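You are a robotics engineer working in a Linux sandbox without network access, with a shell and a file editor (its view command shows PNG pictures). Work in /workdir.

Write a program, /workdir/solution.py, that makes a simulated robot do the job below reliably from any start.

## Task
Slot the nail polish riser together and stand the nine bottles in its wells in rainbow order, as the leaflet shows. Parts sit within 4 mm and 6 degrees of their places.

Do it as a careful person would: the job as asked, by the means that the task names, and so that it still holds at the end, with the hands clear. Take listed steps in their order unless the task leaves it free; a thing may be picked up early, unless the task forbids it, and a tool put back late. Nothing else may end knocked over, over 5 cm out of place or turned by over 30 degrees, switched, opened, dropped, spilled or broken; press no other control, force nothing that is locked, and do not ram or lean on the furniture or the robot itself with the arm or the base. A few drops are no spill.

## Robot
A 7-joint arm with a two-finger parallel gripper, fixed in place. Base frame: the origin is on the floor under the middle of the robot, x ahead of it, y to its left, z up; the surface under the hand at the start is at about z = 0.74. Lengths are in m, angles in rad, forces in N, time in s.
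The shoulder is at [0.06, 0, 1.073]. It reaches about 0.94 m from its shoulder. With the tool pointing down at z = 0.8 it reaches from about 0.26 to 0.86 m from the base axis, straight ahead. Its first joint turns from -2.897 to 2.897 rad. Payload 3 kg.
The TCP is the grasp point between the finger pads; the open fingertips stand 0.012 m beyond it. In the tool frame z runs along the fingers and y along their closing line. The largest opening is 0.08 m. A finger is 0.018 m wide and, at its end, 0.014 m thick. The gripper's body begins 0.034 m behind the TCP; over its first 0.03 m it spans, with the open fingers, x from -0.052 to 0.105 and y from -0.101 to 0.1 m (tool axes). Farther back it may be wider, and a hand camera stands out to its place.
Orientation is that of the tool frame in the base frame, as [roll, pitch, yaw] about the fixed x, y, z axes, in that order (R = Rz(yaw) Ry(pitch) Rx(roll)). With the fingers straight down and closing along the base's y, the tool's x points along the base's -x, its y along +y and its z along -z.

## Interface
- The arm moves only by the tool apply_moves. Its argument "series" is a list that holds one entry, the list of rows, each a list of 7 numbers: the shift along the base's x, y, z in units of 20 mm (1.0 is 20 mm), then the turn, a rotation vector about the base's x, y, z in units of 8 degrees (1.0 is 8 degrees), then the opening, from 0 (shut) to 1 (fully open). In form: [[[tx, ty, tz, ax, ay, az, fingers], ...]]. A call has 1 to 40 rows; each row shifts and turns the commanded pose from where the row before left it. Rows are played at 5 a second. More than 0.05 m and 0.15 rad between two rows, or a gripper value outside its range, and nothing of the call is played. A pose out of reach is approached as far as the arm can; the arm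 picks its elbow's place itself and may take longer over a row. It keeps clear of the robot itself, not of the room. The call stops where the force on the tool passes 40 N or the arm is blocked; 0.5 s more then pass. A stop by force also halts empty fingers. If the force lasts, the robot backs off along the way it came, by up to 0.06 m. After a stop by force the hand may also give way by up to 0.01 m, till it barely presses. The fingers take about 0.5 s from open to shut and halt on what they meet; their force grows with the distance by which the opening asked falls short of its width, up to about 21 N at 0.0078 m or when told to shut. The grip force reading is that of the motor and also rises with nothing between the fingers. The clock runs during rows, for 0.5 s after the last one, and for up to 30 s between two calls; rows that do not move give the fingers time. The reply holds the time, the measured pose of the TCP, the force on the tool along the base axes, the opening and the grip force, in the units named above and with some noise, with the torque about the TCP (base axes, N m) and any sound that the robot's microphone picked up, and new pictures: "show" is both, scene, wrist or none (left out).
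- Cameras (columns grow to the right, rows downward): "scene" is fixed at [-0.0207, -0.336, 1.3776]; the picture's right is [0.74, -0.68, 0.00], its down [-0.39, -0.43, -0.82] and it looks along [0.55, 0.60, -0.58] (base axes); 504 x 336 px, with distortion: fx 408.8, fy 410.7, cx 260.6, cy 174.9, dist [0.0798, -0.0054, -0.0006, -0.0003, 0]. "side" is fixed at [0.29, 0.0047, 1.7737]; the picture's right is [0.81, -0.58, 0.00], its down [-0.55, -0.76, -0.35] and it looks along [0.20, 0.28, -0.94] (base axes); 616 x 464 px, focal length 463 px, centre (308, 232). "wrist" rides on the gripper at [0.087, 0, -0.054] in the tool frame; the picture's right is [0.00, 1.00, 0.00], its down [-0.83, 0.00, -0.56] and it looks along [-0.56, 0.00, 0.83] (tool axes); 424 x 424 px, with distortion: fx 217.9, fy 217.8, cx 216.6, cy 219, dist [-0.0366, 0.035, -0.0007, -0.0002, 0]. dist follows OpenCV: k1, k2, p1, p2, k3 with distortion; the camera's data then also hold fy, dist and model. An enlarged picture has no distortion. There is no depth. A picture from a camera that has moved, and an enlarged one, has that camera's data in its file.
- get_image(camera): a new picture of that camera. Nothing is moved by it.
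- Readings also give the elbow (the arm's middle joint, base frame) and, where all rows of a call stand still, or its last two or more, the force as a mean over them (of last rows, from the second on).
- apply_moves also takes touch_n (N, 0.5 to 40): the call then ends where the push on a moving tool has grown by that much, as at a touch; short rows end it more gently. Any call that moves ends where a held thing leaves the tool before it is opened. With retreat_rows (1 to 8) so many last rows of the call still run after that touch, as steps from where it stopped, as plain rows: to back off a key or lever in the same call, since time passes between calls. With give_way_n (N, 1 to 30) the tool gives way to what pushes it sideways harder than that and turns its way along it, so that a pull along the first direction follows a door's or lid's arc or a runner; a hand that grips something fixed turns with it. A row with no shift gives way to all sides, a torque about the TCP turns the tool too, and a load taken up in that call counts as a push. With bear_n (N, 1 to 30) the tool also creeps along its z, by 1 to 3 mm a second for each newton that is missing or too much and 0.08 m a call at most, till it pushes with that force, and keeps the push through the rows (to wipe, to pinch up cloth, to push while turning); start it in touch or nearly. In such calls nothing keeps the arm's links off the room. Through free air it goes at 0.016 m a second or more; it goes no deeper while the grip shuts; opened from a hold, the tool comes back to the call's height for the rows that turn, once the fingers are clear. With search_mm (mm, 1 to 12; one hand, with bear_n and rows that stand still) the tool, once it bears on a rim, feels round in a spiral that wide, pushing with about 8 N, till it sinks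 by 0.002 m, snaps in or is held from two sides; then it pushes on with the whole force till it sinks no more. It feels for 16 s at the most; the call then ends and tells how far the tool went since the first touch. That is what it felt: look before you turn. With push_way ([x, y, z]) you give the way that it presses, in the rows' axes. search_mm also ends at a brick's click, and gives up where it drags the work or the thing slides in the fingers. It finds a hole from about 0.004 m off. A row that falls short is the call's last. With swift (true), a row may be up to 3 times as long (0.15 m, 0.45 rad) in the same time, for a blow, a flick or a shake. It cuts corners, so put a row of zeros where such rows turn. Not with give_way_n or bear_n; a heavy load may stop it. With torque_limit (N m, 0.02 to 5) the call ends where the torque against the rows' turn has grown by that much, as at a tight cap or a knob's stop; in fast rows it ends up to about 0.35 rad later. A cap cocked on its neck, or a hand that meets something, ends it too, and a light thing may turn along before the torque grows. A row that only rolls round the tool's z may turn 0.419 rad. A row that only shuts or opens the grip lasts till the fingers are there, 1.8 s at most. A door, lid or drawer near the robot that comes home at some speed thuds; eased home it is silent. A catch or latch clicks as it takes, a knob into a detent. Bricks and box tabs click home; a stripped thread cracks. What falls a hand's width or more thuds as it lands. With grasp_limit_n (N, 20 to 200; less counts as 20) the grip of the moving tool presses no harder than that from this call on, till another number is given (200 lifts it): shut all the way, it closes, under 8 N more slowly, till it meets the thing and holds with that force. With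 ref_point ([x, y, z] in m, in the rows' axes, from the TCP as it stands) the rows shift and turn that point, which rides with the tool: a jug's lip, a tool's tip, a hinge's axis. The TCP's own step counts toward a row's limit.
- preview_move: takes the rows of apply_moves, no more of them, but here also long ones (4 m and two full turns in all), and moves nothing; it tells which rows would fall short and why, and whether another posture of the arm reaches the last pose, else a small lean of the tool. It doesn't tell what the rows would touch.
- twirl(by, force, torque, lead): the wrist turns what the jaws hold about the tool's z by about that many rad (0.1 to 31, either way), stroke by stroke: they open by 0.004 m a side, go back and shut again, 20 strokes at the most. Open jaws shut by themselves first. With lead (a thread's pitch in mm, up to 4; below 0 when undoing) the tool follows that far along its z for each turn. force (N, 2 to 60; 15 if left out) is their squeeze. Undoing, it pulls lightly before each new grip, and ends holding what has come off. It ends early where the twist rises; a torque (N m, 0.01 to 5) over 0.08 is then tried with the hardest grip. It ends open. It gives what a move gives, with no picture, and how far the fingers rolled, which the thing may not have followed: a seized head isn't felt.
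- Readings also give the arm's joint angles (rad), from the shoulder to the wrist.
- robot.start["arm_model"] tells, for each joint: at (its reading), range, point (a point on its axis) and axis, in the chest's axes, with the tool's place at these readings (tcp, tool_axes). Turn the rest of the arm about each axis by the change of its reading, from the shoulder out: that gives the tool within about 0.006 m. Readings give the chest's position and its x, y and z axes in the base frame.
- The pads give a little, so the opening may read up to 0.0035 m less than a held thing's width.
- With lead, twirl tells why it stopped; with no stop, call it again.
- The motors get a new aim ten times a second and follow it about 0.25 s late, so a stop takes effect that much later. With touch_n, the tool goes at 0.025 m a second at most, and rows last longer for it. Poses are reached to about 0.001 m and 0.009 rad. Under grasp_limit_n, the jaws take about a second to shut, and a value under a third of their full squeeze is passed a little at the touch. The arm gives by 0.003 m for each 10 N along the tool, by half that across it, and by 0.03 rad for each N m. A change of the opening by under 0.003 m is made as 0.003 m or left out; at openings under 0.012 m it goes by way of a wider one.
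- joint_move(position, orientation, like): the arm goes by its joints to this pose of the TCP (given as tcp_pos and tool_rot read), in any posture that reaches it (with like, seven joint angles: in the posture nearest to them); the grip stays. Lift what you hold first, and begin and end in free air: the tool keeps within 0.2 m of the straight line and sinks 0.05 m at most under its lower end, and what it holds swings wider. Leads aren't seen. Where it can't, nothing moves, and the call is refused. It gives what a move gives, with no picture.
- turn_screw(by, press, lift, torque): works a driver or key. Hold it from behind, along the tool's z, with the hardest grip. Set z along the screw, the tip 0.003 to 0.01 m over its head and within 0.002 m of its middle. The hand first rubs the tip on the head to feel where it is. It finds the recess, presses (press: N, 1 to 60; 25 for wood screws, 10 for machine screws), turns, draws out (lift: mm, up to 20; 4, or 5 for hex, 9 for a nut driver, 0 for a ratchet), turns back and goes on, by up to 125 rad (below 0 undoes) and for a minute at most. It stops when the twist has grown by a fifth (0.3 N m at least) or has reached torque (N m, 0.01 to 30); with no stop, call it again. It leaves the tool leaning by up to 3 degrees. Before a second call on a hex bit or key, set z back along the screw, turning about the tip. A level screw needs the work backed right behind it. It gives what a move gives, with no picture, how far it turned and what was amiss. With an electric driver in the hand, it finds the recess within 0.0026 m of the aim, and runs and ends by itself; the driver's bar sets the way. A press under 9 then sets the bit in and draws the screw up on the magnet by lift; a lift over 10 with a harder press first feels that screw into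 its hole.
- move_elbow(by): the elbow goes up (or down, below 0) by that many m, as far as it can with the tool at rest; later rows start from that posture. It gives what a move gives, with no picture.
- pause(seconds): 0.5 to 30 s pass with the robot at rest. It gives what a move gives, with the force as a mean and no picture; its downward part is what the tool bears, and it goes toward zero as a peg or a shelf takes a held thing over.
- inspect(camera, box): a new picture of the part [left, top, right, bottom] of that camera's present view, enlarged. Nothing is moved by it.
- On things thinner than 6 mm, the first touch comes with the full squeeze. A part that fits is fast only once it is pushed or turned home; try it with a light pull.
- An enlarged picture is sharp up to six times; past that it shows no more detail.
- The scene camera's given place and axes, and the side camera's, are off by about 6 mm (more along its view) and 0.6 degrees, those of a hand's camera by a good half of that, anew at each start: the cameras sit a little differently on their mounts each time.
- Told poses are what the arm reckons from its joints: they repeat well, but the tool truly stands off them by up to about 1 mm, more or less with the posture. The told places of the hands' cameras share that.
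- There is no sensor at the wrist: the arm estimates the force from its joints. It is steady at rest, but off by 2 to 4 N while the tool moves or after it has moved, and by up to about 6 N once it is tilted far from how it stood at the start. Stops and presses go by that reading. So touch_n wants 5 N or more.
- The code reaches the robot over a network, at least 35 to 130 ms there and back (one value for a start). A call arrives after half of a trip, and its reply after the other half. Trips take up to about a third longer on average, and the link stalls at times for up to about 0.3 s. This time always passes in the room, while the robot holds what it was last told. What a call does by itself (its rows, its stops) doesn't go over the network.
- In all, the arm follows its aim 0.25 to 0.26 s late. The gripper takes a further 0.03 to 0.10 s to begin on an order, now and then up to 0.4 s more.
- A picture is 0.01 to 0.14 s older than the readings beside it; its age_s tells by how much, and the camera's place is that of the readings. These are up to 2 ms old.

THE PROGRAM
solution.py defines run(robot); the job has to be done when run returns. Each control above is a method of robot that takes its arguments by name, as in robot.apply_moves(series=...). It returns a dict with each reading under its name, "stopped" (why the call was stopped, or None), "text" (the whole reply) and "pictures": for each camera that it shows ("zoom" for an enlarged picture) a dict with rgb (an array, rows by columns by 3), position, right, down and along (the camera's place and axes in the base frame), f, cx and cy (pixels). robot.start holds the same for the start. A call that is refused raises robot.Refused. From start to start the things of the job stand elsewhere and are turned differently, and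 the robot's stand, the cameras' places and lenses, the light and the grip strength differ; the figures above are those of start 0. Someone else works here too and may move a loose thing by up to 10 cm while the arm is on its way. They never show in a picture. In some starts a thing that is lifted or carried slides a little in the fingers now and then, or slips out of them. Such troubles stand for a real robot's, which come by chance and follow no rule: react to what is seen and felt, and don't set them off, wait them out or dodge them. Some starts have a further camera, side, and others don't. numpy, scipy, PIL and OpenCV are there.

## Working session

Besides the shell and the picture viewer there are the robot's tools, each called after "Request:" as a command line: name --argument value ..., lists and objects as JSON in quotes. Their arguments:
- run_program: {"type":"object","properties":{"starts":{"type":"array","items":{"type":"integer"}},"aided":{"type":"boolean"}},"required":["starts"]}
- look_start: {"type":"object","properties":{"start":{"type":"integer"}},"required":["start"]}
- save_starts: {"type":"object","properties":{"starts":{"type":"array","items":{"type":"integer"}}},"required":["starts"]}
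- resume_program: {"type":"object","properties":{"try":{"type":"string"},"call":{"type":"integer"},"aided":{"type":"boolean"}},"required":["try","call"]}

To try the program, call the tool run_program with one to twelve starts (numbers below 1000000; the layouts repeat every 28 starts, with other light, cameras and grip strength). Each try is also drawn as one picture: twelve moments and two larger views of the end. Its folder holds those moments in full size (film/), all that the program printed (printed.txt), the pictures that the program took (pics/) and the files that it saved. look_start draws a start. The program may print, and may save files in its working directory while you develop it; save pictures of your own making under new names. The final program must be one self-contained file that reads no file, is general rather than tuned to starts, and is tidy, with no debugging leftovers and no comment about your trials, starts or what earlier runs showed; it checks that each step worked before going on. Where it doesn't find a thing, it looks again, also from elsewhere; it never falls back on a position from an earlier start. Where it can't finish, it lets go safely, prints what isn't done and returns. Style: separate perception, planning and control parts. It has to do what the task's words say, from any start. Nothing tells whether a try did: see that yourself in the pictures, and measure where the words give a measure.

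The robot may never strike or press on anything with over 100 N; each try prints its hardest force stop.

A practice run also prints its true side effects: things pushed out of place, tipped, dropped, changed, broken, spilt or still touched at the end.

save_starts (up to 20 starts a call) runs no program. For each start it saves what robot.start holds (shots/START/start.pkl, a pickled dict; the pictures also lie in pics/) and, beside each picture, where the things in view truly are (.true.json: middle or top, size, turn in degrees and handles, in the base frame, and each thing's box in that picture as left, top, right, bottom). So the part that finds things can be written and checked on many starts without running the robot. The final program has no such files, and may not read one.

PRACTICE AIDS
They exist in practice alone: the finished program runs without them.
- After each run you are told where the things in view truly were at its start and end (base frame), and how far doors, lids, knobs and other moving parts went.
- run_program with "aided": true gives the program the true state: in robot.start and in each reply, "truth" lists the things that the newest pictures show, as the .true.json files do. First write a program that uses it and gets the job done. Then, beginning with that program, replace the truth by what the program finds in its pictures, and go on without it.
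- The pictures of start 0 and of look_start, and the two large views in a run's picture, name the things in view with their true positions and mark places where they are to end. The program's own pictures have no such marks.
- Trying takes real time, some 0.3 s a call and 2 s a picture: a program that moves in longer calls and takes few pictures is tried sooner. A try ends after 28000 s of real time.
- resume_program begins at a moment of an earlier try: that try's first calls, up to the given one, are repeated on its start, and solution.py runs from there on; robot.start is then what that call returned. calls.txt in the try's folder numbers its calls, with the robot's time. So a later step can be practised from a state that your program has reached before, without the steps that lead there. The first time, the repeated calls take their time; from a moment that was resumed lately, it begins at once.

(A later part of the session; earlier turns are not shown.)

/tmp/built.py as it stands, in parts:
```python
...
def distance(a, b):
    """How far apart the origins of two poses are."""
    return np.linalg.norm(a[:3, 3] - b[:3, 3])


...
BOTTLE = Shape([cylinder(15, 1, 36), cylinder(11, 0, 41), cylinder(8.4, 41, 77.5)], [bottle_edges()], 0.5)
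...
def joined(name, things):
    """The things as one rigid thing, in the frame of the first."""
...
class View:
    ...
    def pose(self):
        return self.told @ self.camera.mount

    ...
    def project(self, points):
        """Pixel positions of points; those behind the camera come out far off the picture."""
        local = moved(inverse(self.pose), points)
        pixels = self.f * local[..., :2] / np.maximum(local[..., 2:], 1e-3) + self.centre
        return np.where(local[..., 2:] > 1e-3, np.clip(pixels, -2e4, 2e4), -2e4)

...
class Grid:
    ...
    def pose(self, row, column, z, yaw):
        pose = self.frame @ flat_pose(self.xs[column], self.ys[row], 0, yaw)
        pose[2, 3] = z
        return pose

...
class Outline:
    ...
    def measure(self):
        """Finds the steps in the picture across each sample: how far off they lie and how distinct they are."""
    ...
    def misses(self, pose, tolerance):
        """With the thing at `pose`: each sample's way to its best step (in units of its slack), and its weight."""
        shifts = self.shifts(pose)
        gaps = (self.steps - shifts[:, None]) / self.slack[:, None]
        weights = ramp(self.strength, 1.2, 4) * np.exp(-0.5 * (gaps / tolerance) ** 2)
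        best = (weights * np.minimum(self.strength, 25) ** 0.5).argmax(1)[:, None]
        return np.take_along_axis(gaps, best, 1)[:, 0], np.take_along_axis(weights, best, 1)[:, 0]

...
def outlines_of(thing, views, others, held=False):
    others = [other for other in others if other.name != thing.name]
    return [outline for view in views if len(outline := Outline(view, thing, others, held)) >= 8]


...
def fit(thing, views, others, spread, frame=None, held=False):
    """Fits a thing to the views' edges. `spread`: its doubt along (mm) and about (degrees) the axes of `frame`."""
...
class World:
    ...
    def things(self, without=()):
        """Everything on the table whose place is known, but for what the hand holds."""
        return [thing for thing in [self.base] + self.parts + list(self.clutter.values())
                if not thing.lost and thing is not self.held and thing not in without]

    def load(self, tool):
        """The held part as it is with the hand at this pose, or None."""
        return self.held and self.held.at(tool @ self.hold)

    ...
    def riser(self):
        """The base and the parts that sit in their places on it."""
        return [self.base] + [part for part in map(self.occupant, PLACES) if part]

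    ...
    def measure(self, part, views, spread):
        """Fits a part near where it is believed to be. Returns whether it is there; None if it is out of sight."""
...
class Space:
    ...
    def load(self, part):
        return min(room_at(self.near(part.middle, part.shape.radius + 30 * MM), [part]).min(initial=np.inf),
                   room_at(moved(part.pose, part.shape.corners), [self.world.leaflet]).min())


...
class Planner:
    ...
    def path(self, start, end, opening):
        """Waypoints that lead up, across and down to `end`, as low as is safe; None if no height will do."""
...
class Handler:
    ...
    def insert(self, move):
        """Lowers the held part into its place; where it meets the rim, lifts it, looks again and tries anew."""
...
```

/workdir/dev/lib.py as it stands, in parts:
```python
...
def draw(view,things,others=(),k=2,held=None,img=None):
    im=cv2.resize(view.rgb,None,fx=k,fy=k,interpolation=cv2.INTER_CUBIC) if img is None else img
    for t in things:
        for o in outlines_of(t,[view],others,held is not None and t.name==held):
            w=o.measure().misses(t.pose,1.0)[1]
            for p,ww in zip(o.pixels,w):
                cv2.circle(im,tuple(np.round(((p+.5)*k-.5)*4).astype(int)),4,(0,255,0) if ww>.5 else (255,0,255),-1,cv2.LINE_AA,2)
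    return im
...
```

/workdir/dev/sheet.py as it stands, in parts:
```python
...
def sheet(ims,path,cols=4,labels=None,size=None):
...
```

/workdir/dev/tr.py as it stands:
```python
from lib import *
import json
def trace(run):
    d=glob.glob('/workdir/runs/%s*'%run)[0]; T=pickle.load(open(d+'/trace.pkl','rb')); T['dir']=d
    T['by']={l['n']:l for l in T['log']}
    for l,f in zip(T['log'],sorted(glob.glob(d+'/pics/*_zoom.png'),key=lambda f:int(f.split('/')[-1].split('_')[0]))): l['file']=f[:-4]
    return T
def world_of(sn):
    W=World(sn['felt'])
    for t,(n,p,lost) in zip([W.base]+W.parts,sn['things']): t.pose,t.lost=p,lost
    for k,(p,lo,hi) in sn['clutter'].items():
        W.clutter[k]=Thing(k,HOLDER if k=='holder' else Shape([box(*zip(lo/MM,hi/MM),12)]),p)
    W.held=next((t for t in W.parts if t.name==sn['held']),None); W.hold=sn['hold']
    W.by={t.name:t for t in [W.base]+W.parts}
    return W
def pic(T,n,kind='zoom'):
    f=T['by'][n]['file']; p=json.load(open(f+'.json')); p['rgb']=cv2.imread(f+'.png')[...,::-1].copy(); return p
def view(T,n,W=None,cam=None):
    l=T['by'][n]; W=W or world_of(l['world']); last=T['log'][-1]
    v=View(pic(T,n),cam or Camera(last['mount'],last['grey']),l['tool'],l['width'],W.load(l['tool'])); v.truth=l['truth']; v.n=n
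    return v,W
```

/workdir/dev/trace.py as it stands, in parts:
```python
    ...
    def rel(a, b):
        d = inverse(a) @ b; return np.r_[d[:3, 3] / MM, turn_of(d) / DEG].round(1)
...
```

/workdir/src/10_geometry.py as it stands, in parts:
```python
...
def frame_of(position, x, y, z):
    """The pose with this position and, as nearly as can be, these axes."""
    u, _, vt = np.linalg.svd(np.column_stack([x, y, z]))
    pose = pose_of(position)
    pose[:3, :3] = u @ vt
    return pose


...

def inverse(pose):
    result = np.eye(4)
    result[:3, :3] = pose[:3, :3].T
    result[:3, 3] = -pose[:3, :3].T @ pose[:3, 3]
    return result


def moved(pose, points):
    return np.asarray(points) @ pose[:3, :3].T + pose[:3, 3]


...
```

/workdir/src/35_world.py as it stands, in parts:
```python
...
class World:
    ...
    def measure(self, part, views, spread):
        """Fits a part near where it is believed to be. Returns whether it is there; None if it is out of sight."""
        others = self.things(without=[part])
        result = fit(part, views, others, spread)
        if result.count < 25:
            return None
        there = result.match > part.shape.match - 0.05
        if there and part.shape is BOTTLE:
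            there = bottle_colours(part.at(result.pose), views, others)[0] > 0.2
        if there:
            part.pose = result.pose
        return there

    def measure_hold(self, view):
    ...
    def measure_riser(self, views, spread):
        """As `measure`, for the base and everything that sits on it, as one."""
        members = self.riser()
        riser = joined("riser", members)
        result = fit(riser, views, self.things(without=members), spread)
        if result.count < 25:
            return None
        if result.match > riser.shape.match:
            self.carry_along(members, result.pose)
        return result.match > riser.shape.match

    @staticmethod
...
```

Request:
run_program --starts '[0,1,2,3,5,6,7,9]' --aided true

```text
start 0: the program ran to its end; ended at 275 s after 161 calls; force stops 0; side effects: none; picture: runs/015_start0/film.png
truly, at the start (base frame, m): riser base middle [0.606, 0.251, 0.756], turned 173.0 degrees; stepped side panel middle [0.567, -0.121, 0.803], turned -90.0 degrees; stepped side panel middle [0.567, -0.169, 0.803], turned -90.0 degrees; riser shelf middle [0.444, 0.522, 0.754], turned -46.0 degrees; riser shelf middle [0.588, 0.52, 0.756], turned -90.0 degrees; riser shelf middle [0.693, 0.495, 0.756], turned -83.0 degrees; polish bottle middle [0.582, 0.012, 0.787], turned -7.0 degrees; polish bottle middle [0.618, -0.065, 0.787], turned 116.0 degrees; polish bottle middle [0.518, 0.016, 0.787], turned -48.0 degrees; polish bottle middle [0.643, 0.064, 0.787], turned 34.0 degrees; polish bottle middle [0.363, 0.127, 0.779], turned 13.0 degrees; polish bottle middle [0.405, -0.026, 0.779], turned 70.0 degrees; polish bottle middle [0.521, -0.073, 0.787], turned 105.0 degrees;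 polish bottle middle [0.392, 0.037, 0.779], turned 112.0 degrees; polish bottle middle [0.629, 0.006, 0.787], turned -90.0 degrees; beige felt board middle [0.66, 0.24, 0.744], turned -90.0 degrees
truly, at the end (base frame, m): riser base middle [0.606, 0.251, 0.756], turned 173.0 degrees; stepped side panel middle [0.711, 0.239, 0.804], turned -7.0 degrees; stepped side panel middle [0.502, 0.264, 0.804], turned -7.0 degrees; riser shelf middle [0.606, 0.251, 0.816], turned 173.0 degrees; riser shelf middle [0.601, 0.202, 0.786], turned 173.0 degrees; riser shelf middle [0.613, 0.301, 0.846], turned 173.0 degrees; polish bottle middle [0.582, 0.012, 0.787], turned -9.0 degrees; polish bottle middle [0.618, -0.065, 0.787], turned 116.0 degrees; polish bottle middle [0.518, 0.016, 0.787], turned -48.0 degrees; polish bottle middle [0.643, 0.064, 0.787], turned 34.0 degrees; polish bottle middle [0.363, 0.127, 0.779], turned 13.0 degrees; polish bottle middle [0.405, -0.026, 0.779], turned 70.0 degrees; polish bottle middle [0.521, -0.073, 0.787], turned 105.0 degrees; polish bottle middle [0.392, 0.037, 0.779], turned 112.0 degrees; polish bottle middle [0.629, 0.006, 0.787], turned -90.0 degrees; panel holder middle [0.577, -0.144, 0.756], turned -90.0 degrees
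Setback: red won't go into its place
Stopped: the next part can't be got at. Not done: left panel, right panel, top shelf, red, orange, yellow, green, teal, blue, purple, pink, black.

start 1: the program ran to its end; ended at 317 s after 166 calls; force stops 0; side effects: none; picture: runs/015_start1/film.png
truly, at the start (base frame, m): riser base middle [0.645, 0.214, 0.756], turned 178.0 degrees; stepped side panel middle [0.617, -0.171, 0.803], turned -90.0 degrees; stepped side panel middle [0.617, -0.219, 0.803], turned -90.0 degrees; riser shelf middle [0.478, 0.421, 0.753], turned -20.0 degrees; riser shelf middle [0.638, 0.47, 0.756], turned -90.0 degrees; riser shelf middle [0.715, 0.47, 0.756], turned -90.0 degrees; polish bottle middle [0.463, -0.003, 0.779], turned 178.0 degrees; polish bottle middle [0.608, -0.119, 0.787], turned -58.0 degrees; polish bottle middle [0.682, 0.025, 0.787], turned -164.0 degrees; polish bottle middle [0.381, -0.011, 0.779], turned -2.0 degrees; polish bottle middle [0.417, 0.076, 0.779], turned 13.0 degrees; polish bottle middle [0.617, -0.042, 0.787], turned -45.0 degrees; polish bottle middle [0.658, 0.092, 0.787], turned 92.0 degrees; polish bottle middle [0.683, -0.032, 0.787], turned 21.0 degrees; polish bottle middle [0.558, 0.028, 0.787], turned -26.0 degrees; beige felt board middle [0.71, 0.19, 0.744], turned -90.0 degrees
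truly, at the end (base frame, m): riser base middle [0.645, 0.214, 0.756], turned 178.0 degrees; stepped side panel middle [0.54, 0.217, 0.804], turned -2.0 degrees; stepped side panel middle [0.75, 0.211, 0.804], turned -2.0 degrees; riser shelf middle [0.643, 0.164, 0.786], turned -2.0 degrees; riser shelf middle [0.645, 0.215, 0.816], turned 178.0 degrees; riser shelf middle [0.647, 0.264, 0.846], turned -2.0 degrees; polish bottle middle [0.463, -0.003, 0.779], turned 178.0 degrees; polish bottle middle [0.609, -0.118, 0.787], turned -58.0 degrees; polish bottle middle [0.682, 0.025, 0.787], turned -164.0 degrees; polish bottle middle [0.381, -0.011, 0.779], turned -2.0 degrees; polish bottle middle [0.417, 0.076, 0.779], turned 13.0 degrees; polish bottle middle [0.617, -0.042, 0.787], turned -45.0 degrees; polish bottle middle [0.658, 0.092, 0.787], turned 92.0 degrees; polish bottle middle [0.683, -0.032, 0.787], turned 21.0 degrees; polish bottle middle [0.558, 0.028, 0.787], turned -26.0 degrees; panel holder middle [0.627, -0.195, 0.756], turned -90.0 degrees
Setback: stopped in row 3: the held thing left the tool; the commanded pose is now the measured one
Setback: orange won't go into its place
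Stopped: the next part can't be got at. Not done: left panel, right panel, red, orange, yellow, green, teal, blue, purple, pink, black.

start 2: the program ran to its end; ended at 284 s after 161 calls; force stops 0; side effects: none; picture: runs/015_start2/film.png
truly, at the start (base frame, m): riser base middle [0.622, 0.306, 0.756], turned -167.0 degrees; stepped side panel middle [0.567, -0.071, 0.803], turned -90.0 degrees; stepped side panel middle [0.567, -0.119, 0.803], turned -90.0 degrees; riser shelf middle [0.447, 0.565, 0.754], turned 125.0 degrees; riser shelf middle [0.588, 0.57, 0.756], turned -90.0 degrees; riser shelf middle [0.665, 0.57, 0.756], turned -90.0 degrees; polish bottle middle [0.34, 0.11, 0.779], turned 138.0 degrees; polish bottle middle [0.632, 0.024, 0.787], turned -123.0 degrees; polish bottle middle [0.505, 0.118, 0.787], turned -90.0 degrees; polish bottle middle [0.567, -0.006, 0.787], turned -90.0 degrees; polish bottle middle [0.629, 0.118, 0.787], turned -90.0 degrees; polish bottle middle [0.409, 0.066, 0.779], turned -70.0 degrees; polish bottle middle [0.556, 0.103, 0.787], turned 175.0 degrees; polish bottle middle [0.51, -0.02, 0.787], turned -99.0 degrees; polish bottle middle [0.431, 0.125, 0.779], turned 65.0 degrees; panel holder middle [0.577, -0.095, 0.756], turned -90.0 degrees
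truly, at the end (base frame, m): riser base middle [0.622, 0.306, 0.756], turned -167.0 degrees; stepped side panel middle [0.52, 0.283, 0.804], turned 13.0 degrees; stepped side panel middle [0.724, 0.33, 0.804], turned 13.0 degrees; riser shelf middle [0.633, 0.258, 0.786], turned 13.0 degrees; riser shelf middle [0.622, 0.307, 0.816], turned 13.0 degrees; riser shelf middle [0.611, 0.356, 0.846], turned -167.0 degrees; polish bottle middle [0.34, 0.11, 0.779], turned 138.0 degrees; polish bottle middle [0.631, 0.023, 0.787], turned -121.0 degrees; polish bottle middle [0.505, 0.118, 0.787], turned -90.0 degrees; polish bottle middle [0.567, -0.006, 0.787], turned -90.0 degrees; polish bottle middle [0.629, 0.118, 0.787], turned -90.0 degrees; polish bottle middle [0.409, 0.066, 0.779], turned -70.0 degrees; polish bottle middle [0.556, 0.103, 0.787], turned 175.0 degrees; polish bottle middle [0.51, -0.02, 0.787], turned -99.0 degrees; polish bottle middle [0.431, 0.125, 0.779], turned 65.0 degrees; panel holder middle [0.577, -0.096, 0.756], turned -91.0 degrees
Setback: orange won't go into its place
Stopped: the next part can't be got at. Not done: left panel, right panel, red, orange, yellow, green, teal, blue, purple, pink, black.

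start 3: the program ran to its end; ended at 410 s after 225 calls; force stops 0; side effects: none; picture: runs/015_start3/film.png
truly, at the start (base frame, m): riser base middle [0.584, 0.236, 0.756], turned -177.0 degrees; stepped side panel middle [0.617, -0.121, 0.803], turned -90.0 degrees; stepped side panel middle [0.617, -0.169, 0.803], turned -90.0 degrees; riser shelf middle [0.451, 0.499, 0.748], turned -82.0 degrees; riser shelf middle [0.638, 0.52, 0.756], turned -90.0 degrees; riser shelf middle [0.715, 0.52, 0.756], turned -90.0 degrees; polish bottle middle [0.617, 0.006, 0.787], turned -90.0 degrees; polish bottle middle [0.679, -0.056, 0.787], turned -90.0 degrees; polish bottle middle [0.555, 0.068, 0.787], turned -90.0 degrees; polish bottle middle [0.58, -0.058, 0.787], turned 93.0 degrees; polish bottle middle [0.439, 0.024, 0.779], turned -33.0 degrees; polish bottle middle [0.555, 0.006, 0.787], turned -90.0 degrees; polish bottle middle [0.635, 0.069, 0.787], turned 163.0 degrees; polish bottle middle [0.466, 0.079, 0.779], turned 108.0 degrees; polish bottle middle [0.679, 0.006, 0.787], turned -90.0 degrees; beige felt board middle [0.71, 0.24, 0.744], turned -90.0 degrees
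truly, at the end (base frame, m): riser base middle [0.581, 0.236, 0.756], turned -177.0 degrees; stepped side panel middle [0.476, 0.231, 0.804], turned 3.0 degrees; stepped side panel middle [0.732, 0.244, 0.767], turned -177.0 degrees; riser shelf middle [0.583, 0.188, 0.783], turned -176.0 degrees; riser shelf middle [0.638, 0.52, 0.756], turned -90.0 degrees; riser shelf middle [0.715, 0.52, 0.756], turned -90.0 degrees; polish bottle middle [0.617, 0.006, 0.787], turned -90.0 degrees; polish bottle middle [0.679, -0.056, 0.787], turned -90.0 degrees; polish bottle middle [0.555, 0.068, 0.787], turned -90.0 degrees; polish bottle middle [0.58, -0.058, 0.787], turned 93.0 degrees; polish bottle middle [0.439, 0.024, 0.779], turned -33.0 degrees; polish bottle middle [0.555, 0.006, 0.787], turned -90.0 degrees; polish bottle middle [0.635, 0.069, 0.787], turned 163.0 degrees; polish bottle middle [0.466, 0.079, 0.779], turned 108.0 degrees; polish bottle middle [0.679, 0.006, 0.787], turned -90.0 degrees; beige felt board middle [0.71, 0.24, 0.744], turned -90.0 degrees
Setback: panel 1 won't go into its place
Setback: panel 2 is no longer where it was
Setback: panel 1 is no longer where it was
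Stopped: panel 1 can't be found. Not done: left panel, right panel, middle shelf, top shelf, red, orange, yellow, green, teal, blue, purple, pink, black.

start 5: the program ran to its end; ended at 271 s after 153 calls; force stops 0; side effects: none; picture: runs/015_start5/film.png
truly, at the start (base frame, m): riser base middle [0.536, 0.274, 0.756], turned 175.0 degrees; stepped side panel middle [0.567, -0.121, 0.803], turned -90.0 degrees; stepped side panel middle [0.567, -0.169, 0.803], turned -90.0 degrees; riser shelf middle [0.445, 0.53, 0.753], turned -123.0 degrees; riser shelf middle [0.588, 0.52, 0.756], turned -90.0 degrees; riser shelf middle [0.665, 0.52, 0.756], turned -90.0 degrees; polish bottle middle [0.573, 0.055, 0.787], turned -96.0 degrees; polish bottle middle [0.629, -0.056, 0.787], turned -90.0 degrees; polish bottle middle [0.467, 0.124, 0.779], turned -177.0 degrees; polish bottle middle [0.506, -0.032, 0.787], turned 118.0 degrees; polish bottle middle [0.629, 0.068, 0.787], turned -90.0 degrees; polish bottle middle [0.401, 0.131, 0.779], turned 37.0 degrees; polish bottle middle [0.343, 0.081, 0.779], turned 26.0 degrees; polish bottle middle [0.426, 0.019, 0.779], turned 121.0 degrees; polish bottle middle [0.629, 0.006, 0.787], turned -90.0 degrees; beige felt board middle [0.66, 0.24, 0.744], turned -90.0 degrees
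truly, at the end (base frame, m): riser base middle [0.536, 0.274, 0.756], turned 175.0 degrees; stepped side panel middle [0.431, 0.283, 0.804], turned -5.0 degrees; stepped side panel middle [0.64, 0.264, 0.804], turned -5.0 degrees; riser shelf middle [0.531, 0.224, 0.786], turned -5.0 degrees; riser shelf middle [0.535, 0.273, 0.816], turned -5.0 degrees; riser shelf middle [0.541, 0.324, 0.846], turned 175.0 degrees; polish bottle middle [0.573, 0.055, 0.787], turned -96.0 degrees; polish bottle middle [0.629, -0.056, 0.787], turned -90.0 degrees; polish bottle middle [0.468, 0.125, 0.779], turned -176.0 degrees; polish bottle middle [0.506, -0.032, 0.787], turned 118.0 degrees; polish bottle middle [0.629, 0.068, 0.787], turned -90.0 degrees; polish bottle middle [0.401, 0.131, 0.779], turned 37.0 degrees; polish bottle middle [0.343, 0.081, 0.779], turned 26.0 degrees; polish bottle middle [0.426, 0.019, 0.779], turned 121.0 degrees; polish bottle middle [0.629, 0.006, 0.787], turned -90.0 degrees; beige felt board middle [0.66, 0.24, 0.744], turned -90.0 degrees
Setback: yellow won't go into its place
Stopped: the next part can't be got at. Not done: left panel, right panel, red, orange, yellow, green, teal, blue, purple, pink, black.

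start 6: the program ran to its end; ended at 547 s after 335 calls; force stops 0; side effects: none; picture: runs/015_start6/film.png
truly, at the start (base frame, m): riser base middle [0.577, 0.29, 0.756], turned -90.0 degrees; stepped side panel middle [0.567, -0.071, 0.803], turned -90.0 degrees; stepped side panel middle [0.567, -0.119, 0.803], turned -90.0 degrees; riser shelf middle [0.422, 0.49, 0.753], turned -161.0 degrees; riser shelf middle [0.588, 0.57, 0.756], turned -90.0 degrees; riser shelf middle [0.714, 0.547, 0.756], turned 96.0 degrees; polish bottle middle [0.381, 0.016, 0.779], turned 26.0 degrees; polish bottle middle [0.621, 0.025, 0.787], turned -89.0 degrees; polish bottle middle [0.499, 0.07, 0.787], turned -177.0 degrees; polish bottle middle [0.426, 0.084, 0.779], turned -52.0 degrees; polish bottle middle [0.629, 0.118, 0.787], turned -90.0 degrees; polish bottle middle [0.503, 0.015, 0.787], turned -19.0 degrees; polish bottle middle [0.567, 0.118, 0.787], turned -90.0 degrees; polish bottle middle [0.371, 0.168, 0.779], turned -95.0 degrees; polish bottle middle [0.554, 0.069, 0.787], turned -162.0 degrees; beige felt board middle [0.66, 0.29, 0.744], turned -90.0 degrees
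truly, at the end (base frame, m): riser base middle [0.577, 0.29, 0.756], turned -90.0 degrees; stepped side panel middle [0.578, 0.395, 0.804], turned -90.0 degrees; stepped side panel middle [0.577, 0.185, 0.804], turned -90.0 degrees; riser shelf middle [0.527, 0.29, 0.786], turned 90.0 degrees; riser shelf middle [0.577, 0.29, 0.816], turned -90.0 degrees; riser shelf middle [0.627, 0.289, 0.846], turned 90.0 degrees; polish bottle middle [0.381, -0.044, 0.755], turned 0.0 degrees; polish bottle middle [0.628, 0.289, 0.883], turned -152.0 degrees; polish bottle middle [0.627, 0.229, 0.883], turned 72.0 degrees; polish bottle middle [0.426, 0.084, 0.779], turned -52.0 degrees; polish bottle middle [0.629, 0.118, 0.787], turned -90.0 degrees; polish bottle middle [0.503, 0.015, 0.787], turned -19.0 degrees; polish bottle middle [0.567, 0.118, 0.787], turned -90.0 degrees; polish bottle middle [0.371, 0.168, 0.779], turned -95.0 degrees; polish bottle middle [0.554, 0.069, 0.787], turned -162.0 degrees; panel holder middle [0.577, -0.095, 0.756], turned -90.0 degrees
Setback: orange won't go into its place
Setback: red won't go into its place
Setback: red won't go into its place
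Setback: stopped in row 4: the held thing left the tool; the commanded pose is now the measured one
Stopped: the next part can't be got at. Not done: bottom shelf, middle shelf, red, green, teal, blue, purple, pink, black.

start 7: the program ran to its end; ended at 316 s after 148 calls; force stops 0; side effects: none; picture: runs/015_start7/film.png
truly, at the start (base frame, m): riser base middle [0.592, 0.26, 0.756], turned 18.0 degrees; stepped side panel middle [0.567, -0.121, 0.803], turned -90.0 degrees; stepped side panel middle [0.567, -0.169, 0.803], turned -90.0 degrees; riser shelf middle [0.511, 0.52, 0.756], turned -90.0 degrees; riser shelf middle [0.604, 0.521, 0.756], turned 90.0 degrees; riser shelf middle [0.68, 0.561, 0.756], turned 85.0 degrees; polish bottle middle [0.567, 0.006, 0.787], turned -90.0 degrees; polish bottle middle [0.629, -0.056, 0.787], turned -90.0 degrees; polish bottle middle [0.556, -0.059, 0.787], turned -19.0 degrees; polish bottle middle [0.415, 0.103, 0.779], turned -91.0 degrees; polish bottle middle [0.594, 0.062, 0.787], turned -25.0 degrees; polish bottle middle [0.505, 0.006, 0.787], turned -90.0 degrees; polish bottle middle [0.418, 0.038, 0.779], turned -30.0 degrees; polish bottle middle [0.535, 0.075, 0.787], turned -109.0 degrees; polish bottle middle [0.629, 0.006, 0.787], turned -90.0 degrees; beige felt board middle [0.66, 0.24, 0.744], turned -90.0 degrees
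truly, at the end (base frame, m): riser base middle [0.592, 0.26, 0.756], turned 18.0 degrees; stepped side panel middle [0.492, 0.227, 0.804], turned 18.0 degrees; stepped side panel middle [0.692, 0.291, 0.804], turned 18.0 degrees; riser shelf middle [0.608, 0.212, 0.786], turned -162.0 degrees; riser shelf middle [0.592, 0.259, 0.816], turned 18.0 degrees; riser shelf middle [0.577, 0.306, 0.846], turned -162.0 degrees; polish bottle middle [0.567, 0.006, 0.787], turned -90.0 degrees; polish bottle middle [0.629, -0.056, 0.787], turned -90.0 degrees; polish bottle middle [0.635, 0.324, 0.883], turned 6.0 degrees; polish bottle middle [0.415, 0.103, 0.779], turned -91.0 degrees; polish bottle middle [0.594, 0.062, 0.787], turned -25.0 degrees; polish bottle middle [0.505, 0.006, 0.787], turned -90.0 degrees; polish bottle middle [0.418, 0.038, 0.779], turned -30.0 degrees; polish bottle middle [0.535, 0.075, 0.787], turned -109.0 degrees; polish bottle middle [0.629, 0.006, 0.787], turned -90.0 degrees; beige felt board middle [0.66, 0.24, 0.744], turned -90.0 degrees
Setback: yellow didn't stay where it was put
Stopped: yellow can't be found. Not done: left panel, right panel, bottom shelf, middle shelf, top shelf, red, orange, yellow, green, teal, blue, purple, pink, black.

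start 9: the program ran to its end; ended at 280 s after 141 calls; force stops 0; side effects: none; picture: runs/015_start9/film.png
truly, at the start (base frame, m): riser base middle [0.309, 0.578, 0.756], turned -45.0 degrees; stepped side panel middle [0.557, 0.316, 0.803], turned -45.0 degrees; stepped side panel middle [0.591, 0.282, 0.803], turned -45.0 degrees; riser shelf middle [0.064, 0.729, 0.756], turned -45.0 degrees; riser shelf middle [0.004, 0.599, 0.748], turned 103.0 degrees; riser shelf middle [0.193, 0.832, 0.756], turned 111.0 degrees; polish bottle middle [0.421, 0.376, 0.787], turned -69.0 degrees; polish bottle middle [0.506, 0.443, 0.787], turned -51.0 degrees; polish bottle middle [0.384, 0.427, 0.787], turned -132.0 degrees; polish bottle middle [0.563, 0.405, 0.787], turned -148.0 degrees; polish bottle middle [0.474, 0.484, 0.787], turned 36.0 degrees; polish bottle middle [0.33, 0.256, 0.779], turned 146.0 degrees; polish bottle middle [0.275, 0.364, 0.779], turned -89.0 degrees; polish bottle middle [0.467, 0.318, 0.787], turned -45.0 degrees; polish bottle middle [0.363, 0.331, 0.779], turned -12.0 degrees; beige felt board middle [0.367, 0.637, 0.744], turned -45.0 degrees
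truly, at the end (base frame, m): riser base middle [0.309, 0.578, 0.756], turned -45.0 degrees; stepped side panel middle [0.235, 0.652, 0.804], turned -45.0 degrees; stepped side panel middle [0.384, 0.504, 0.804], turned -45.0 degrees; riser shelf middle [0.31, 0.578, 0.816], turned -45.0 degrees; riser shelf middle [0.274, 0.544, 0.786], turned 135.0 degrees; riser shelf middle [0.345, 0.614, 0.846], turned 135.0 degrees; polish bottle middle [0.421, 0.376, 0.787], turned -69.0 degrees; polish bottle middle [0.506, 0.443, 0.787], turned -51.0 degrees; polish bottle middle [0.384, 0.427, 0.787], turned -132.0 degrees; polish bottle middle [0.563, 0.405, 0.787], turned -148.0 degrees; polish bottle middle [0.474, 0.484, 0.787], turned 36.0 degrees; polish bottle middle [0.33, 0.256, 0.779], turned 146.0 degrees; polish bottle middle [0.275, 0.364, 0.779], turned -89.0 degrees; polish bottle middle [0.467, 0.318, 0.787], turned -45.0 degrees; polish bottle middle [0.363, 0.331, 0.779], turned -12.0 degrees; beige felt board middle [0.367, 0.637, 0.744], turned -45.0 degrees
Setback: shelf 1 didn't stay where it was put
Stopped: shelf 1 can't be found. Not done: left panel, right panel, bottom shelf, middle shelf, top shelf, red, orange, yellow, green, teal, blue, purple, pink, black.
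```

```bash
cd /workdir; tail -qn1 runs/015_*/trace.txt; awk '$1>=50 && $1<=125' runs/015_start5/trace.txt | cut -c1-150 | tail -52
```

```text
 161   275 END real 1149s cpu 77s mem 238
 166   317 END real 1209s cpu 85s mem 237
 161   284 END real 1203s cpu 82s mem 238
 225   410 END real 1562s cpu 117s mem 259
 153   271 END real 1144s cpu 82s mem 243
 335   547 END real 2149s cpu 156s mem 238
 148   315 END real 1103s cpu 76s mem 237
 141   280 END real 978s cpu 75s mem 235
  69   160   measure shelf 1 True m 0.96 n 140 [-0.5 -0.3 -0.1  0.1  0.  -0. ] err [ 0.5 -0.3  0.4] tilt 0.1/0
  71   163 PUT shelf 1 -> middle shelf
  73   167   hold True m 0.90 n 142 [ 0.3 -0.2  6.  -0.   0.1 -0.1] err [ 0.8 -0.6  1.1] tilt 0.5/0
  73   167   riser True m 0.70 n 91 [ 0.7  0.4  0.2  0.4 -0.  -0.1] err [ 0.7 -0.   0.5] tilt 0.3/0
  75   170   hold True m 0.92 n 143 [-0.1 -0.1  0.2  0.  -0.1  0. ] err [ 0.6 -1.2  0.2] tilt 0.3/0
  75   170   riser True m 0.93 n 112 [-0.4 -0.4 -0.3 -0.2  0.  -0.1] err [ 0.2 -0.4  0.3] tilt 0.2/0
  76   174   INSERT left [-0.2 -0.7  3.2] rot [-0.   0.1 -0.1]
  77   174   hold True m 0.88 n 143 [ 0.1 -0.   0.1 -0.  -0.2 -0. ] err [ 0.2 -0.7  0.3] tilt 0.1/0
  80   177   riser True m 0.72 n 647 [-0.  -0.5  0.3  0.4 -0.1  0.1] err [ 0.1 -0.9  0.6] tilt 0.5/0
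  80   177   measure shelf 1 True m 0.88 n 177 [ 0.5  0.2 -0.2 -0.  -0.3  0. ] err [ 0.4 -0.4  0.3] tilt 0.4/0
  80   177 PICK shelf 2 -> top shelf cost 0.8 at [0.666 0.519 0.756] tilt 1 pick [90.  0.  1.] put [-5. -0.  0.] open 62 real 671s
  82   182   measure shelf 2 True m 0.95 n 210 [-0.2 -0.  -0.1  0.2  0.2 -0. ] err [ 0.6 -0.5  0.1] tilt 0.5/0
  84   186   measure shelf 2 True m 0.95 n 142 [ 0.1 -0.2  0.7  0.2  0.1  0. ] err [ 0.5 -0.5  0.8] tilt 0.3/0
  86   189 PUT shelf 2 -> top shelf
  88   194   hold True m 0.91 n 130 [ 0.3 -0.4  0.2  0.4  0.1 -0. ] err [ 1.3 -0.1  0.6] tilt 0.3/1
  88   194   riser True m 0.79 n 136 [0.6 0.4 0.1 0.  0.  0.1] err [ 0.8 -0.6  0.6] tilt 0.5/0
  90   197   hold True m 0.93 n 130 [-0.   0.   0.1  0.2 -0.1 -0.1] err [ 0.8 -0.3  0.8] tilt 0.7/0
  90   197   riser True m 0.87 n 176 [-0.1 -0.1  0.1 -0.  -0.   0.1] err [ 0.7 -0.7  0.7] tilt 0.4/0
  91   201   INSERT left [0.3 0.2 2.6] rot [ 0.1 -0.2  0.1]
  92   201   hold True m 0.95 n 124 [-0.2 -0.   0.1  0.2  0.3 -0. ] err [ 1.1 -0.3  0.4] tilt 0.3/0
  95   204   riser True m 0.80 n 634 [-0.3 -0.2  0.  -0.3  0.2 -0.2] err [ 0.4 -0.8  0.7] tilt 0.0/0
  95   204   measure shelf 2 True m 0.95 n 178 [ 0.2  0.1 -0.6  0.   0.1 -0. ] err [ 1.1 -1.1  0.4] tilt 0.0/0
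  95   204 PICK yellow -> yellow cost 0.0 at [0.468 0.124 0.779] tilt 0 pick [15. -0. -0.] put [-5.  0.  0.] open 34 real 789s
  97   207   measure yellow True m 0.94 n 135 [ 0.3 -0.5  0.7 -0.2  0.1 -0.1] err [ 0.2 -0.6  1. ] tilt 0.1/0
  99   212   measure yellow True m 0.85 n 135 [ 0.  -0.2  0.1  0.6  0.1 -0. ] err [-0.4 -0.7  1.1] tilt 0.5/0
 101   215 PUT yellow -> yellow
 103   218   hold True m 0.89 n 99 [ 0.9 -0.3  0.   0.3 -0.9 -0. ] err [ 0.2 -0.8  0.7] tilt 1.0/0
 103   218   riser True m 0.87 n 499 [-0.  -0.1 -0.1 -0.  -0.1  0. ] err [ 0.3 -0.9  0.7] tilt 0.0/0
 103   218   measure shelf 2 True m 0.93 n 121 [ 0.   0.  -0.2  0.   0.2 -0. ] err [ 1.  -1.1  0.1] tilt 0.0/0
 105   222   hold True m 0.91 n 103 [ 0.4  0.2 -0.4 -0.1  0.1 -0. ] err [-0.3 -0.1  1.2] tilt 0.3/1
 105   222   riser True m 0.86 n 274 [-0.1 -0.1 -0.2  0.1  0.1  0.1] err [ 0.2 -1.   0.5] tilt 0.0/0
 105   222   measure shelf 2 True m 0.81 n 72 [-0.4  0.1 -0.3  0.   0.3 -0. ] err [ 0.5 -0.9 -0.3] tilt 0.0/0
 106   225   INSERT left [ 0.7  0.6 16.2] rot [0.1 0.1 0.1]
 107   225   hold True m 0.90 n 102 [ 0.3  0.  -0.2 -0.  -0.2 -0. ] err [-0.8 -0.2  2.1] tilt 0.5/1
 109   226   hold True m 0.90 n 103 [ 0.2 -0.  -0.1  0.  -0.1 -0. ] err [-1.1 -0.2  1.7] tilt 0.4/1
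 109   226   riser True m 0.72 n 281 [-0.9 -0.8 -2.9  0.2  0.5 -0. ] err [-0.7 -1.7 -2.3] tilt 0.0/0
 110   228   INSERT left [-0.7 -0.2 19.2] rot [ 0.1 -0.3  0.1]
 111   228   hold True m 0.91 n 103 [-0.3  0.   0.2  0.   0.1 -0. ] err [-0.5 -0.1  1.2] tilt 0.9/2
 113   229   hold True m 0.91 n 103 [ 0.2 -0.  -0.2 -0.  -0.1 -0. ] err [-0.4 -0.1  2.1] tilt 0.9/2
 113   229   riser False m 0.13 n 246 [ 0.  0.  0. -0. -0. -0.] err [-0.7 -1.7 -2.3] tilt 0.0/0
 114   230   INSERT left [-0.3  1.1 19.2] rot [ 0.1 -0.3  0.2]
 115   230   hold True m 0.92 n 101 [-0.2  0.1  0.2  0.   0.1  0. ] err [-0.3  0.1  0.9] tilt 0.9/2
 117   232   hold True m 0.91 n 103 [ 0.3 -0.  -0.3 -0.  -0.1 -0. ] err [-0.8 -0.1  1.2] tilt 0.8/2
 117   232   riser False m 0.15 n 248 [ 0.  0.  0. -0. -0. -0.] err [-0.7 -1.7 -2.3] tilt 0.0/0
 118   234   INSERT left [ 1.   0.1 19.1] rot [ 0.1 -0.1  0.2]
 119   234   hold True m 0.91 n 103 [-0.2  0.   0.2  0.   0.1 -0. ] err [-0.9 -0.3  1.3] tilt 1.1/2
 121   235   hold True m 0.91 n 103 [ 0.2 -0.  -0.2 -0.  -0.1 -0. ] err [-1.3  0.   2.1] tilt 1.0/2
 121   235   riser False m 0.17 n 242 [ 0.  0.  0. -0. -0. -0.] err [-0.7 -1.7 -2.3] tilt 0.0/0
 122   237   INSERT left [-0.6  0.2 19.3] rot [-0.1  0.  -0.2]
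 123   237   hold True m 0.91 n 103 [-0.2  0.   0.2  0.   0.1 -0. ] err [-1.3 -0.8  1. ] tilt 1.3/2
 125   238   hold True m 0.92 n 101 [ 0.2 -0.  -0.2  0.  -0.1 -0. ] err [-0.8  0.1  1.7] tilt 1.2/2
 125   238   riser False m 0.17 n 238 [ 0.  0.  0. -0. -0. -0.] err [-0.7 -1.7 -2.3] tilt 0.0/0
```

```bash
cd /workdir; cat > dev/show.py <<'EOF'
import sys; sys.path.insert(0,'/workdir/dev')
from tr import *
T=trace(sys.argv[1]); ns=[int(a) for a in sys.argv[2].split(',')]; over=len(sys.argv)>3 and sys.argv[3]=='o'; k=float(sys.argv[4]) if len(sys.argv)>4 else 1
ims=[]
for n in ns:
    v,W=view(T,n)
    if over:
        th=W.things()+([W.load(v.tool)] if W.held else [])
        ims.append(draw(v,[t for t in th if t.shape.edges is not None],W.things(),k=k,held=W.held and W.held.name))
    else: ims.append(cv2.resize(v.rgb,None,fx=k,fy=k,interpolation=cv2.INTER_CUBIC))
sheet(ims,'/tmp/v/s.png',min(len(ns),int(3.01/k)),ns); print('ok')
EOF
python dev/show.py 015_start5 105,107,109,113,117,125 o
```

```text
ok
```

View /tmp/v/s.png

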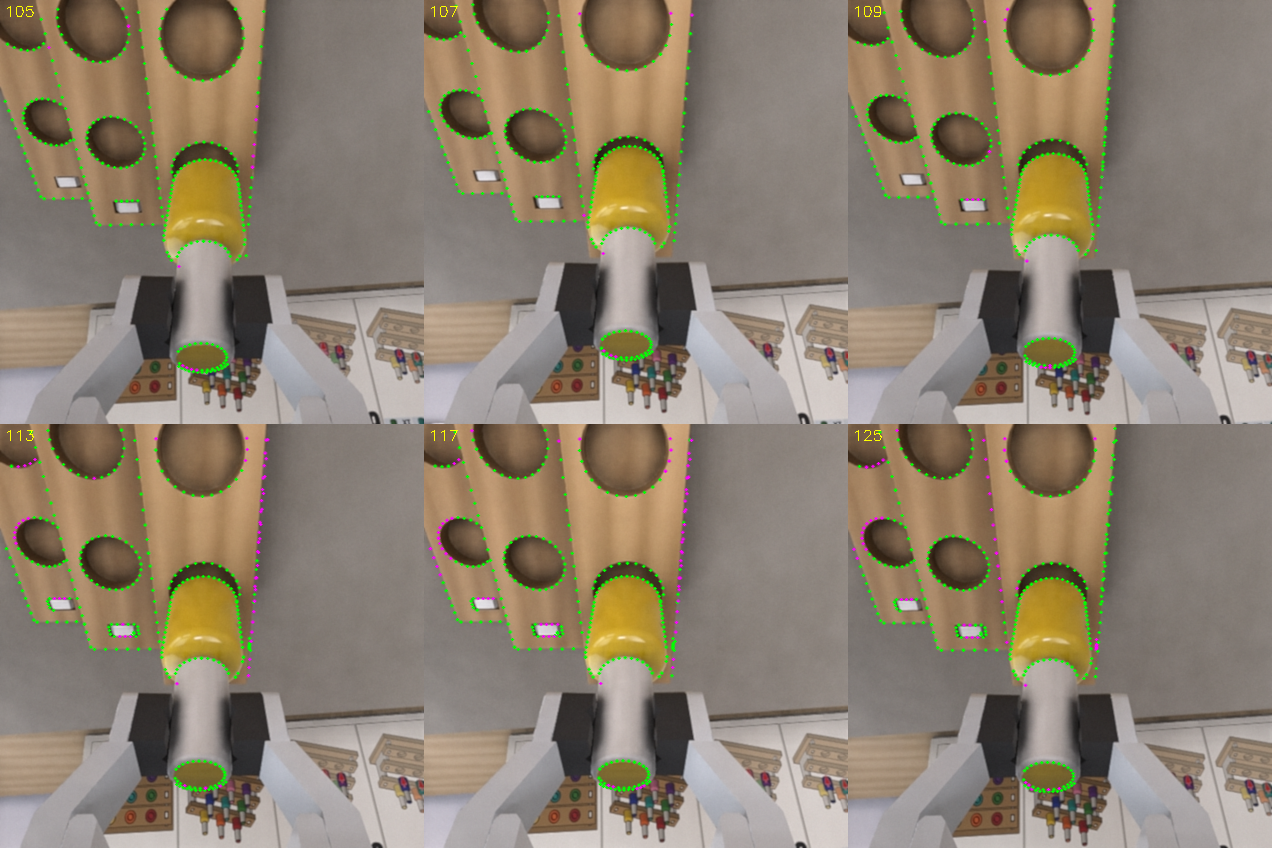

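```bash
cd /workdir; cat > /tmp/a6.py <<'EOF'
import sys; sys.path.insert(0,'/workdir/dev')
from tr import *
T=trace('015_start5')
for n in (109,113):
    v,W=view(T,n); mem=W.riser(); r=joined('riser',mem); print([m.name for m in mem])
    o=outlines_of(r,[v],W.things(without=mem))[0].measure(); print(len(o),o.misses(r.pose,1.0)[1].mean())
    f=fit(r,[v],W.things(without=mem),(1,1,.5,.2,.2,.4)); print(f.match,f.count,rel(r.pose,f.pose))
    for m in mem: print('  ',m.name,rel(W.base.pose,m.pose), np.linalg.det(m.pose[:3,:3]))
    print(np.linalg.svd(W.hold[:3,:3])[1]-1,np.linalg.svd(W.base.pose[:3,:3])[1]-1)
ims=[]
for run,ns in (('015_start5',(99,105)),('015_start0',None),('015_start7',None)):
    T=trace(run); L=[l for l in T['log'] if l['who']=='pick' and l['width']<0.04 and l['width']>0.03]
    v,W=view(T,L[-1]['n']); b=min([p for p in W.parts if p.shape is BOTTLE],key=lambda p:distance(p.pose,v.tool)); c=v.project(b.middle).astype(int)
    k=3; ims.append(draw(v,[b],k=k)[(c[1]-110)*k:(c[1]+170)*k,(c[0]-65)*k:(c[0]+65)*k])
sheet(ims,'/tmp/v/s.png',3)
EOF
python /tmp/a6.py
```

```text
['base', 'panel 2', 'panel 1', 'shelf 3', 'shelf 1', 'shelf 2']
264 0.49418517254976774
0.7207328865596909 281 [-0.93 -0.77 -2.88  0.19  0.5  -0.02]
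   base [ 0.  0.  0. -0.  0. -0.] 1.0146060601825087
   panel 2 [-106.52    0.17    6.07    0.09    0.07    0.13] 1.01460606018733
   panel 1 [106.46   0.3    5.94   0.24   0.01   0.02] 1.0146060607851206
   shelf 3 [  -0.22  -50.37   29.62   -0.4     0.06 -179.97] 1.0146061129110802
   shelf 1 [  -0.46   -0.11   59.92   -0.44    0.02 -179.98] 1.0146126512753877
   shelf 2 [-0.23 50.86 89.23  0.05  0.64 -0.1 ] 1.0705900782762168
[-0. -0. -0.] [0.01 0.01 0.  ]
['base', 'shelf 3', 'shelf 1', 'shelf 2']
236 0.15398734722113086
0.13138472800976228 246 [-2.04  0.71 -1.11  0.09  0.07 -0.15]
   base [ 0.  0.  0. -0. -0. -0.] 1.0751950592109634
   shelf 3 [  -0.27  -52.85   29.97   -0.4     0.06 -179.97] 1.075195115088315
   shelf 1 [  -0.48   -0.12   60.61   -0.44    0.02 -179.98] 1.0752020439026346
   shelf 2 [-0.2  53.36 90.26  0.05  0.64 -0.1 ] 1.1345222621633138
[-0. -0. -0.] [0.04 0.03 0.01]
```

```bash
cd /workdir; python - <<'EOF'
p='src/10_geometry.py'; s=open(p).read()
old=s[s.index('def inverse(pose):'):s.index('def moved(')]
s=s.replace(old,'''def inverse(pose):
    return np.linalg.inv(pose)


''')
open(p,'w').write(s)
p='src/35_world.py'; s=open(p).read()
s=s.replace("        return there\n","        return bool(there)\n").replace("        return result.match > riser.shape.match\n","        return bool(result.match > riser.shape.match)\n")
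open(p,'w').write(s)
s=open('dev/tr.py').read()
s=s.replace("t.pose,t.lost=p,lost","t.pose,t.lost=frame_of(p[:3,3],*p[:3,:3].T),lost")
open('dev/tr.py','w').write(s)
EOF
for s in 0 1 2 3 5 6 7 9; do echo "== $s"; awk '/PICK/{printf "\n%s %s %s%s:",$1,$2,$4,$5} /INSERT/{printf " I%s",$0~/left/?gensub(/.*left \[([^]]*)\].*/,"[\\1]",1):""} /hold/{split(gensub(/.*n [0-9]+ \[([^]]*)\].*/,"\\1",1),a," "); if(a[3]>3||a[3]<-3||a[1]>3||a[1]<-3||a[5]>3||a[5]<-3) printf " SLIDE@%s(%s,%s,%s)",$2,a[1],a[3],a[5]} /SETBACK/{printf " SETBACK@%s %s %s %s %s %s",$2,$4,$5,$6,$7,$8}' runs/015_start$s/trace.txt 2>/dev/null | cut -c1-200; echo; done 2>&1 | head -5; which gawk
```

```text
== 0

20 51 panel1: I[ 0.9  1.7 12.8] I[-0.3 -0.6  3. ]
39 94 panel2: I[ 0.8 -0.8 12.1] I[-0.   0.2  2.9]
58 124 shelf1: I[-0.3  0.9  3.1]
/bin/gawk
```

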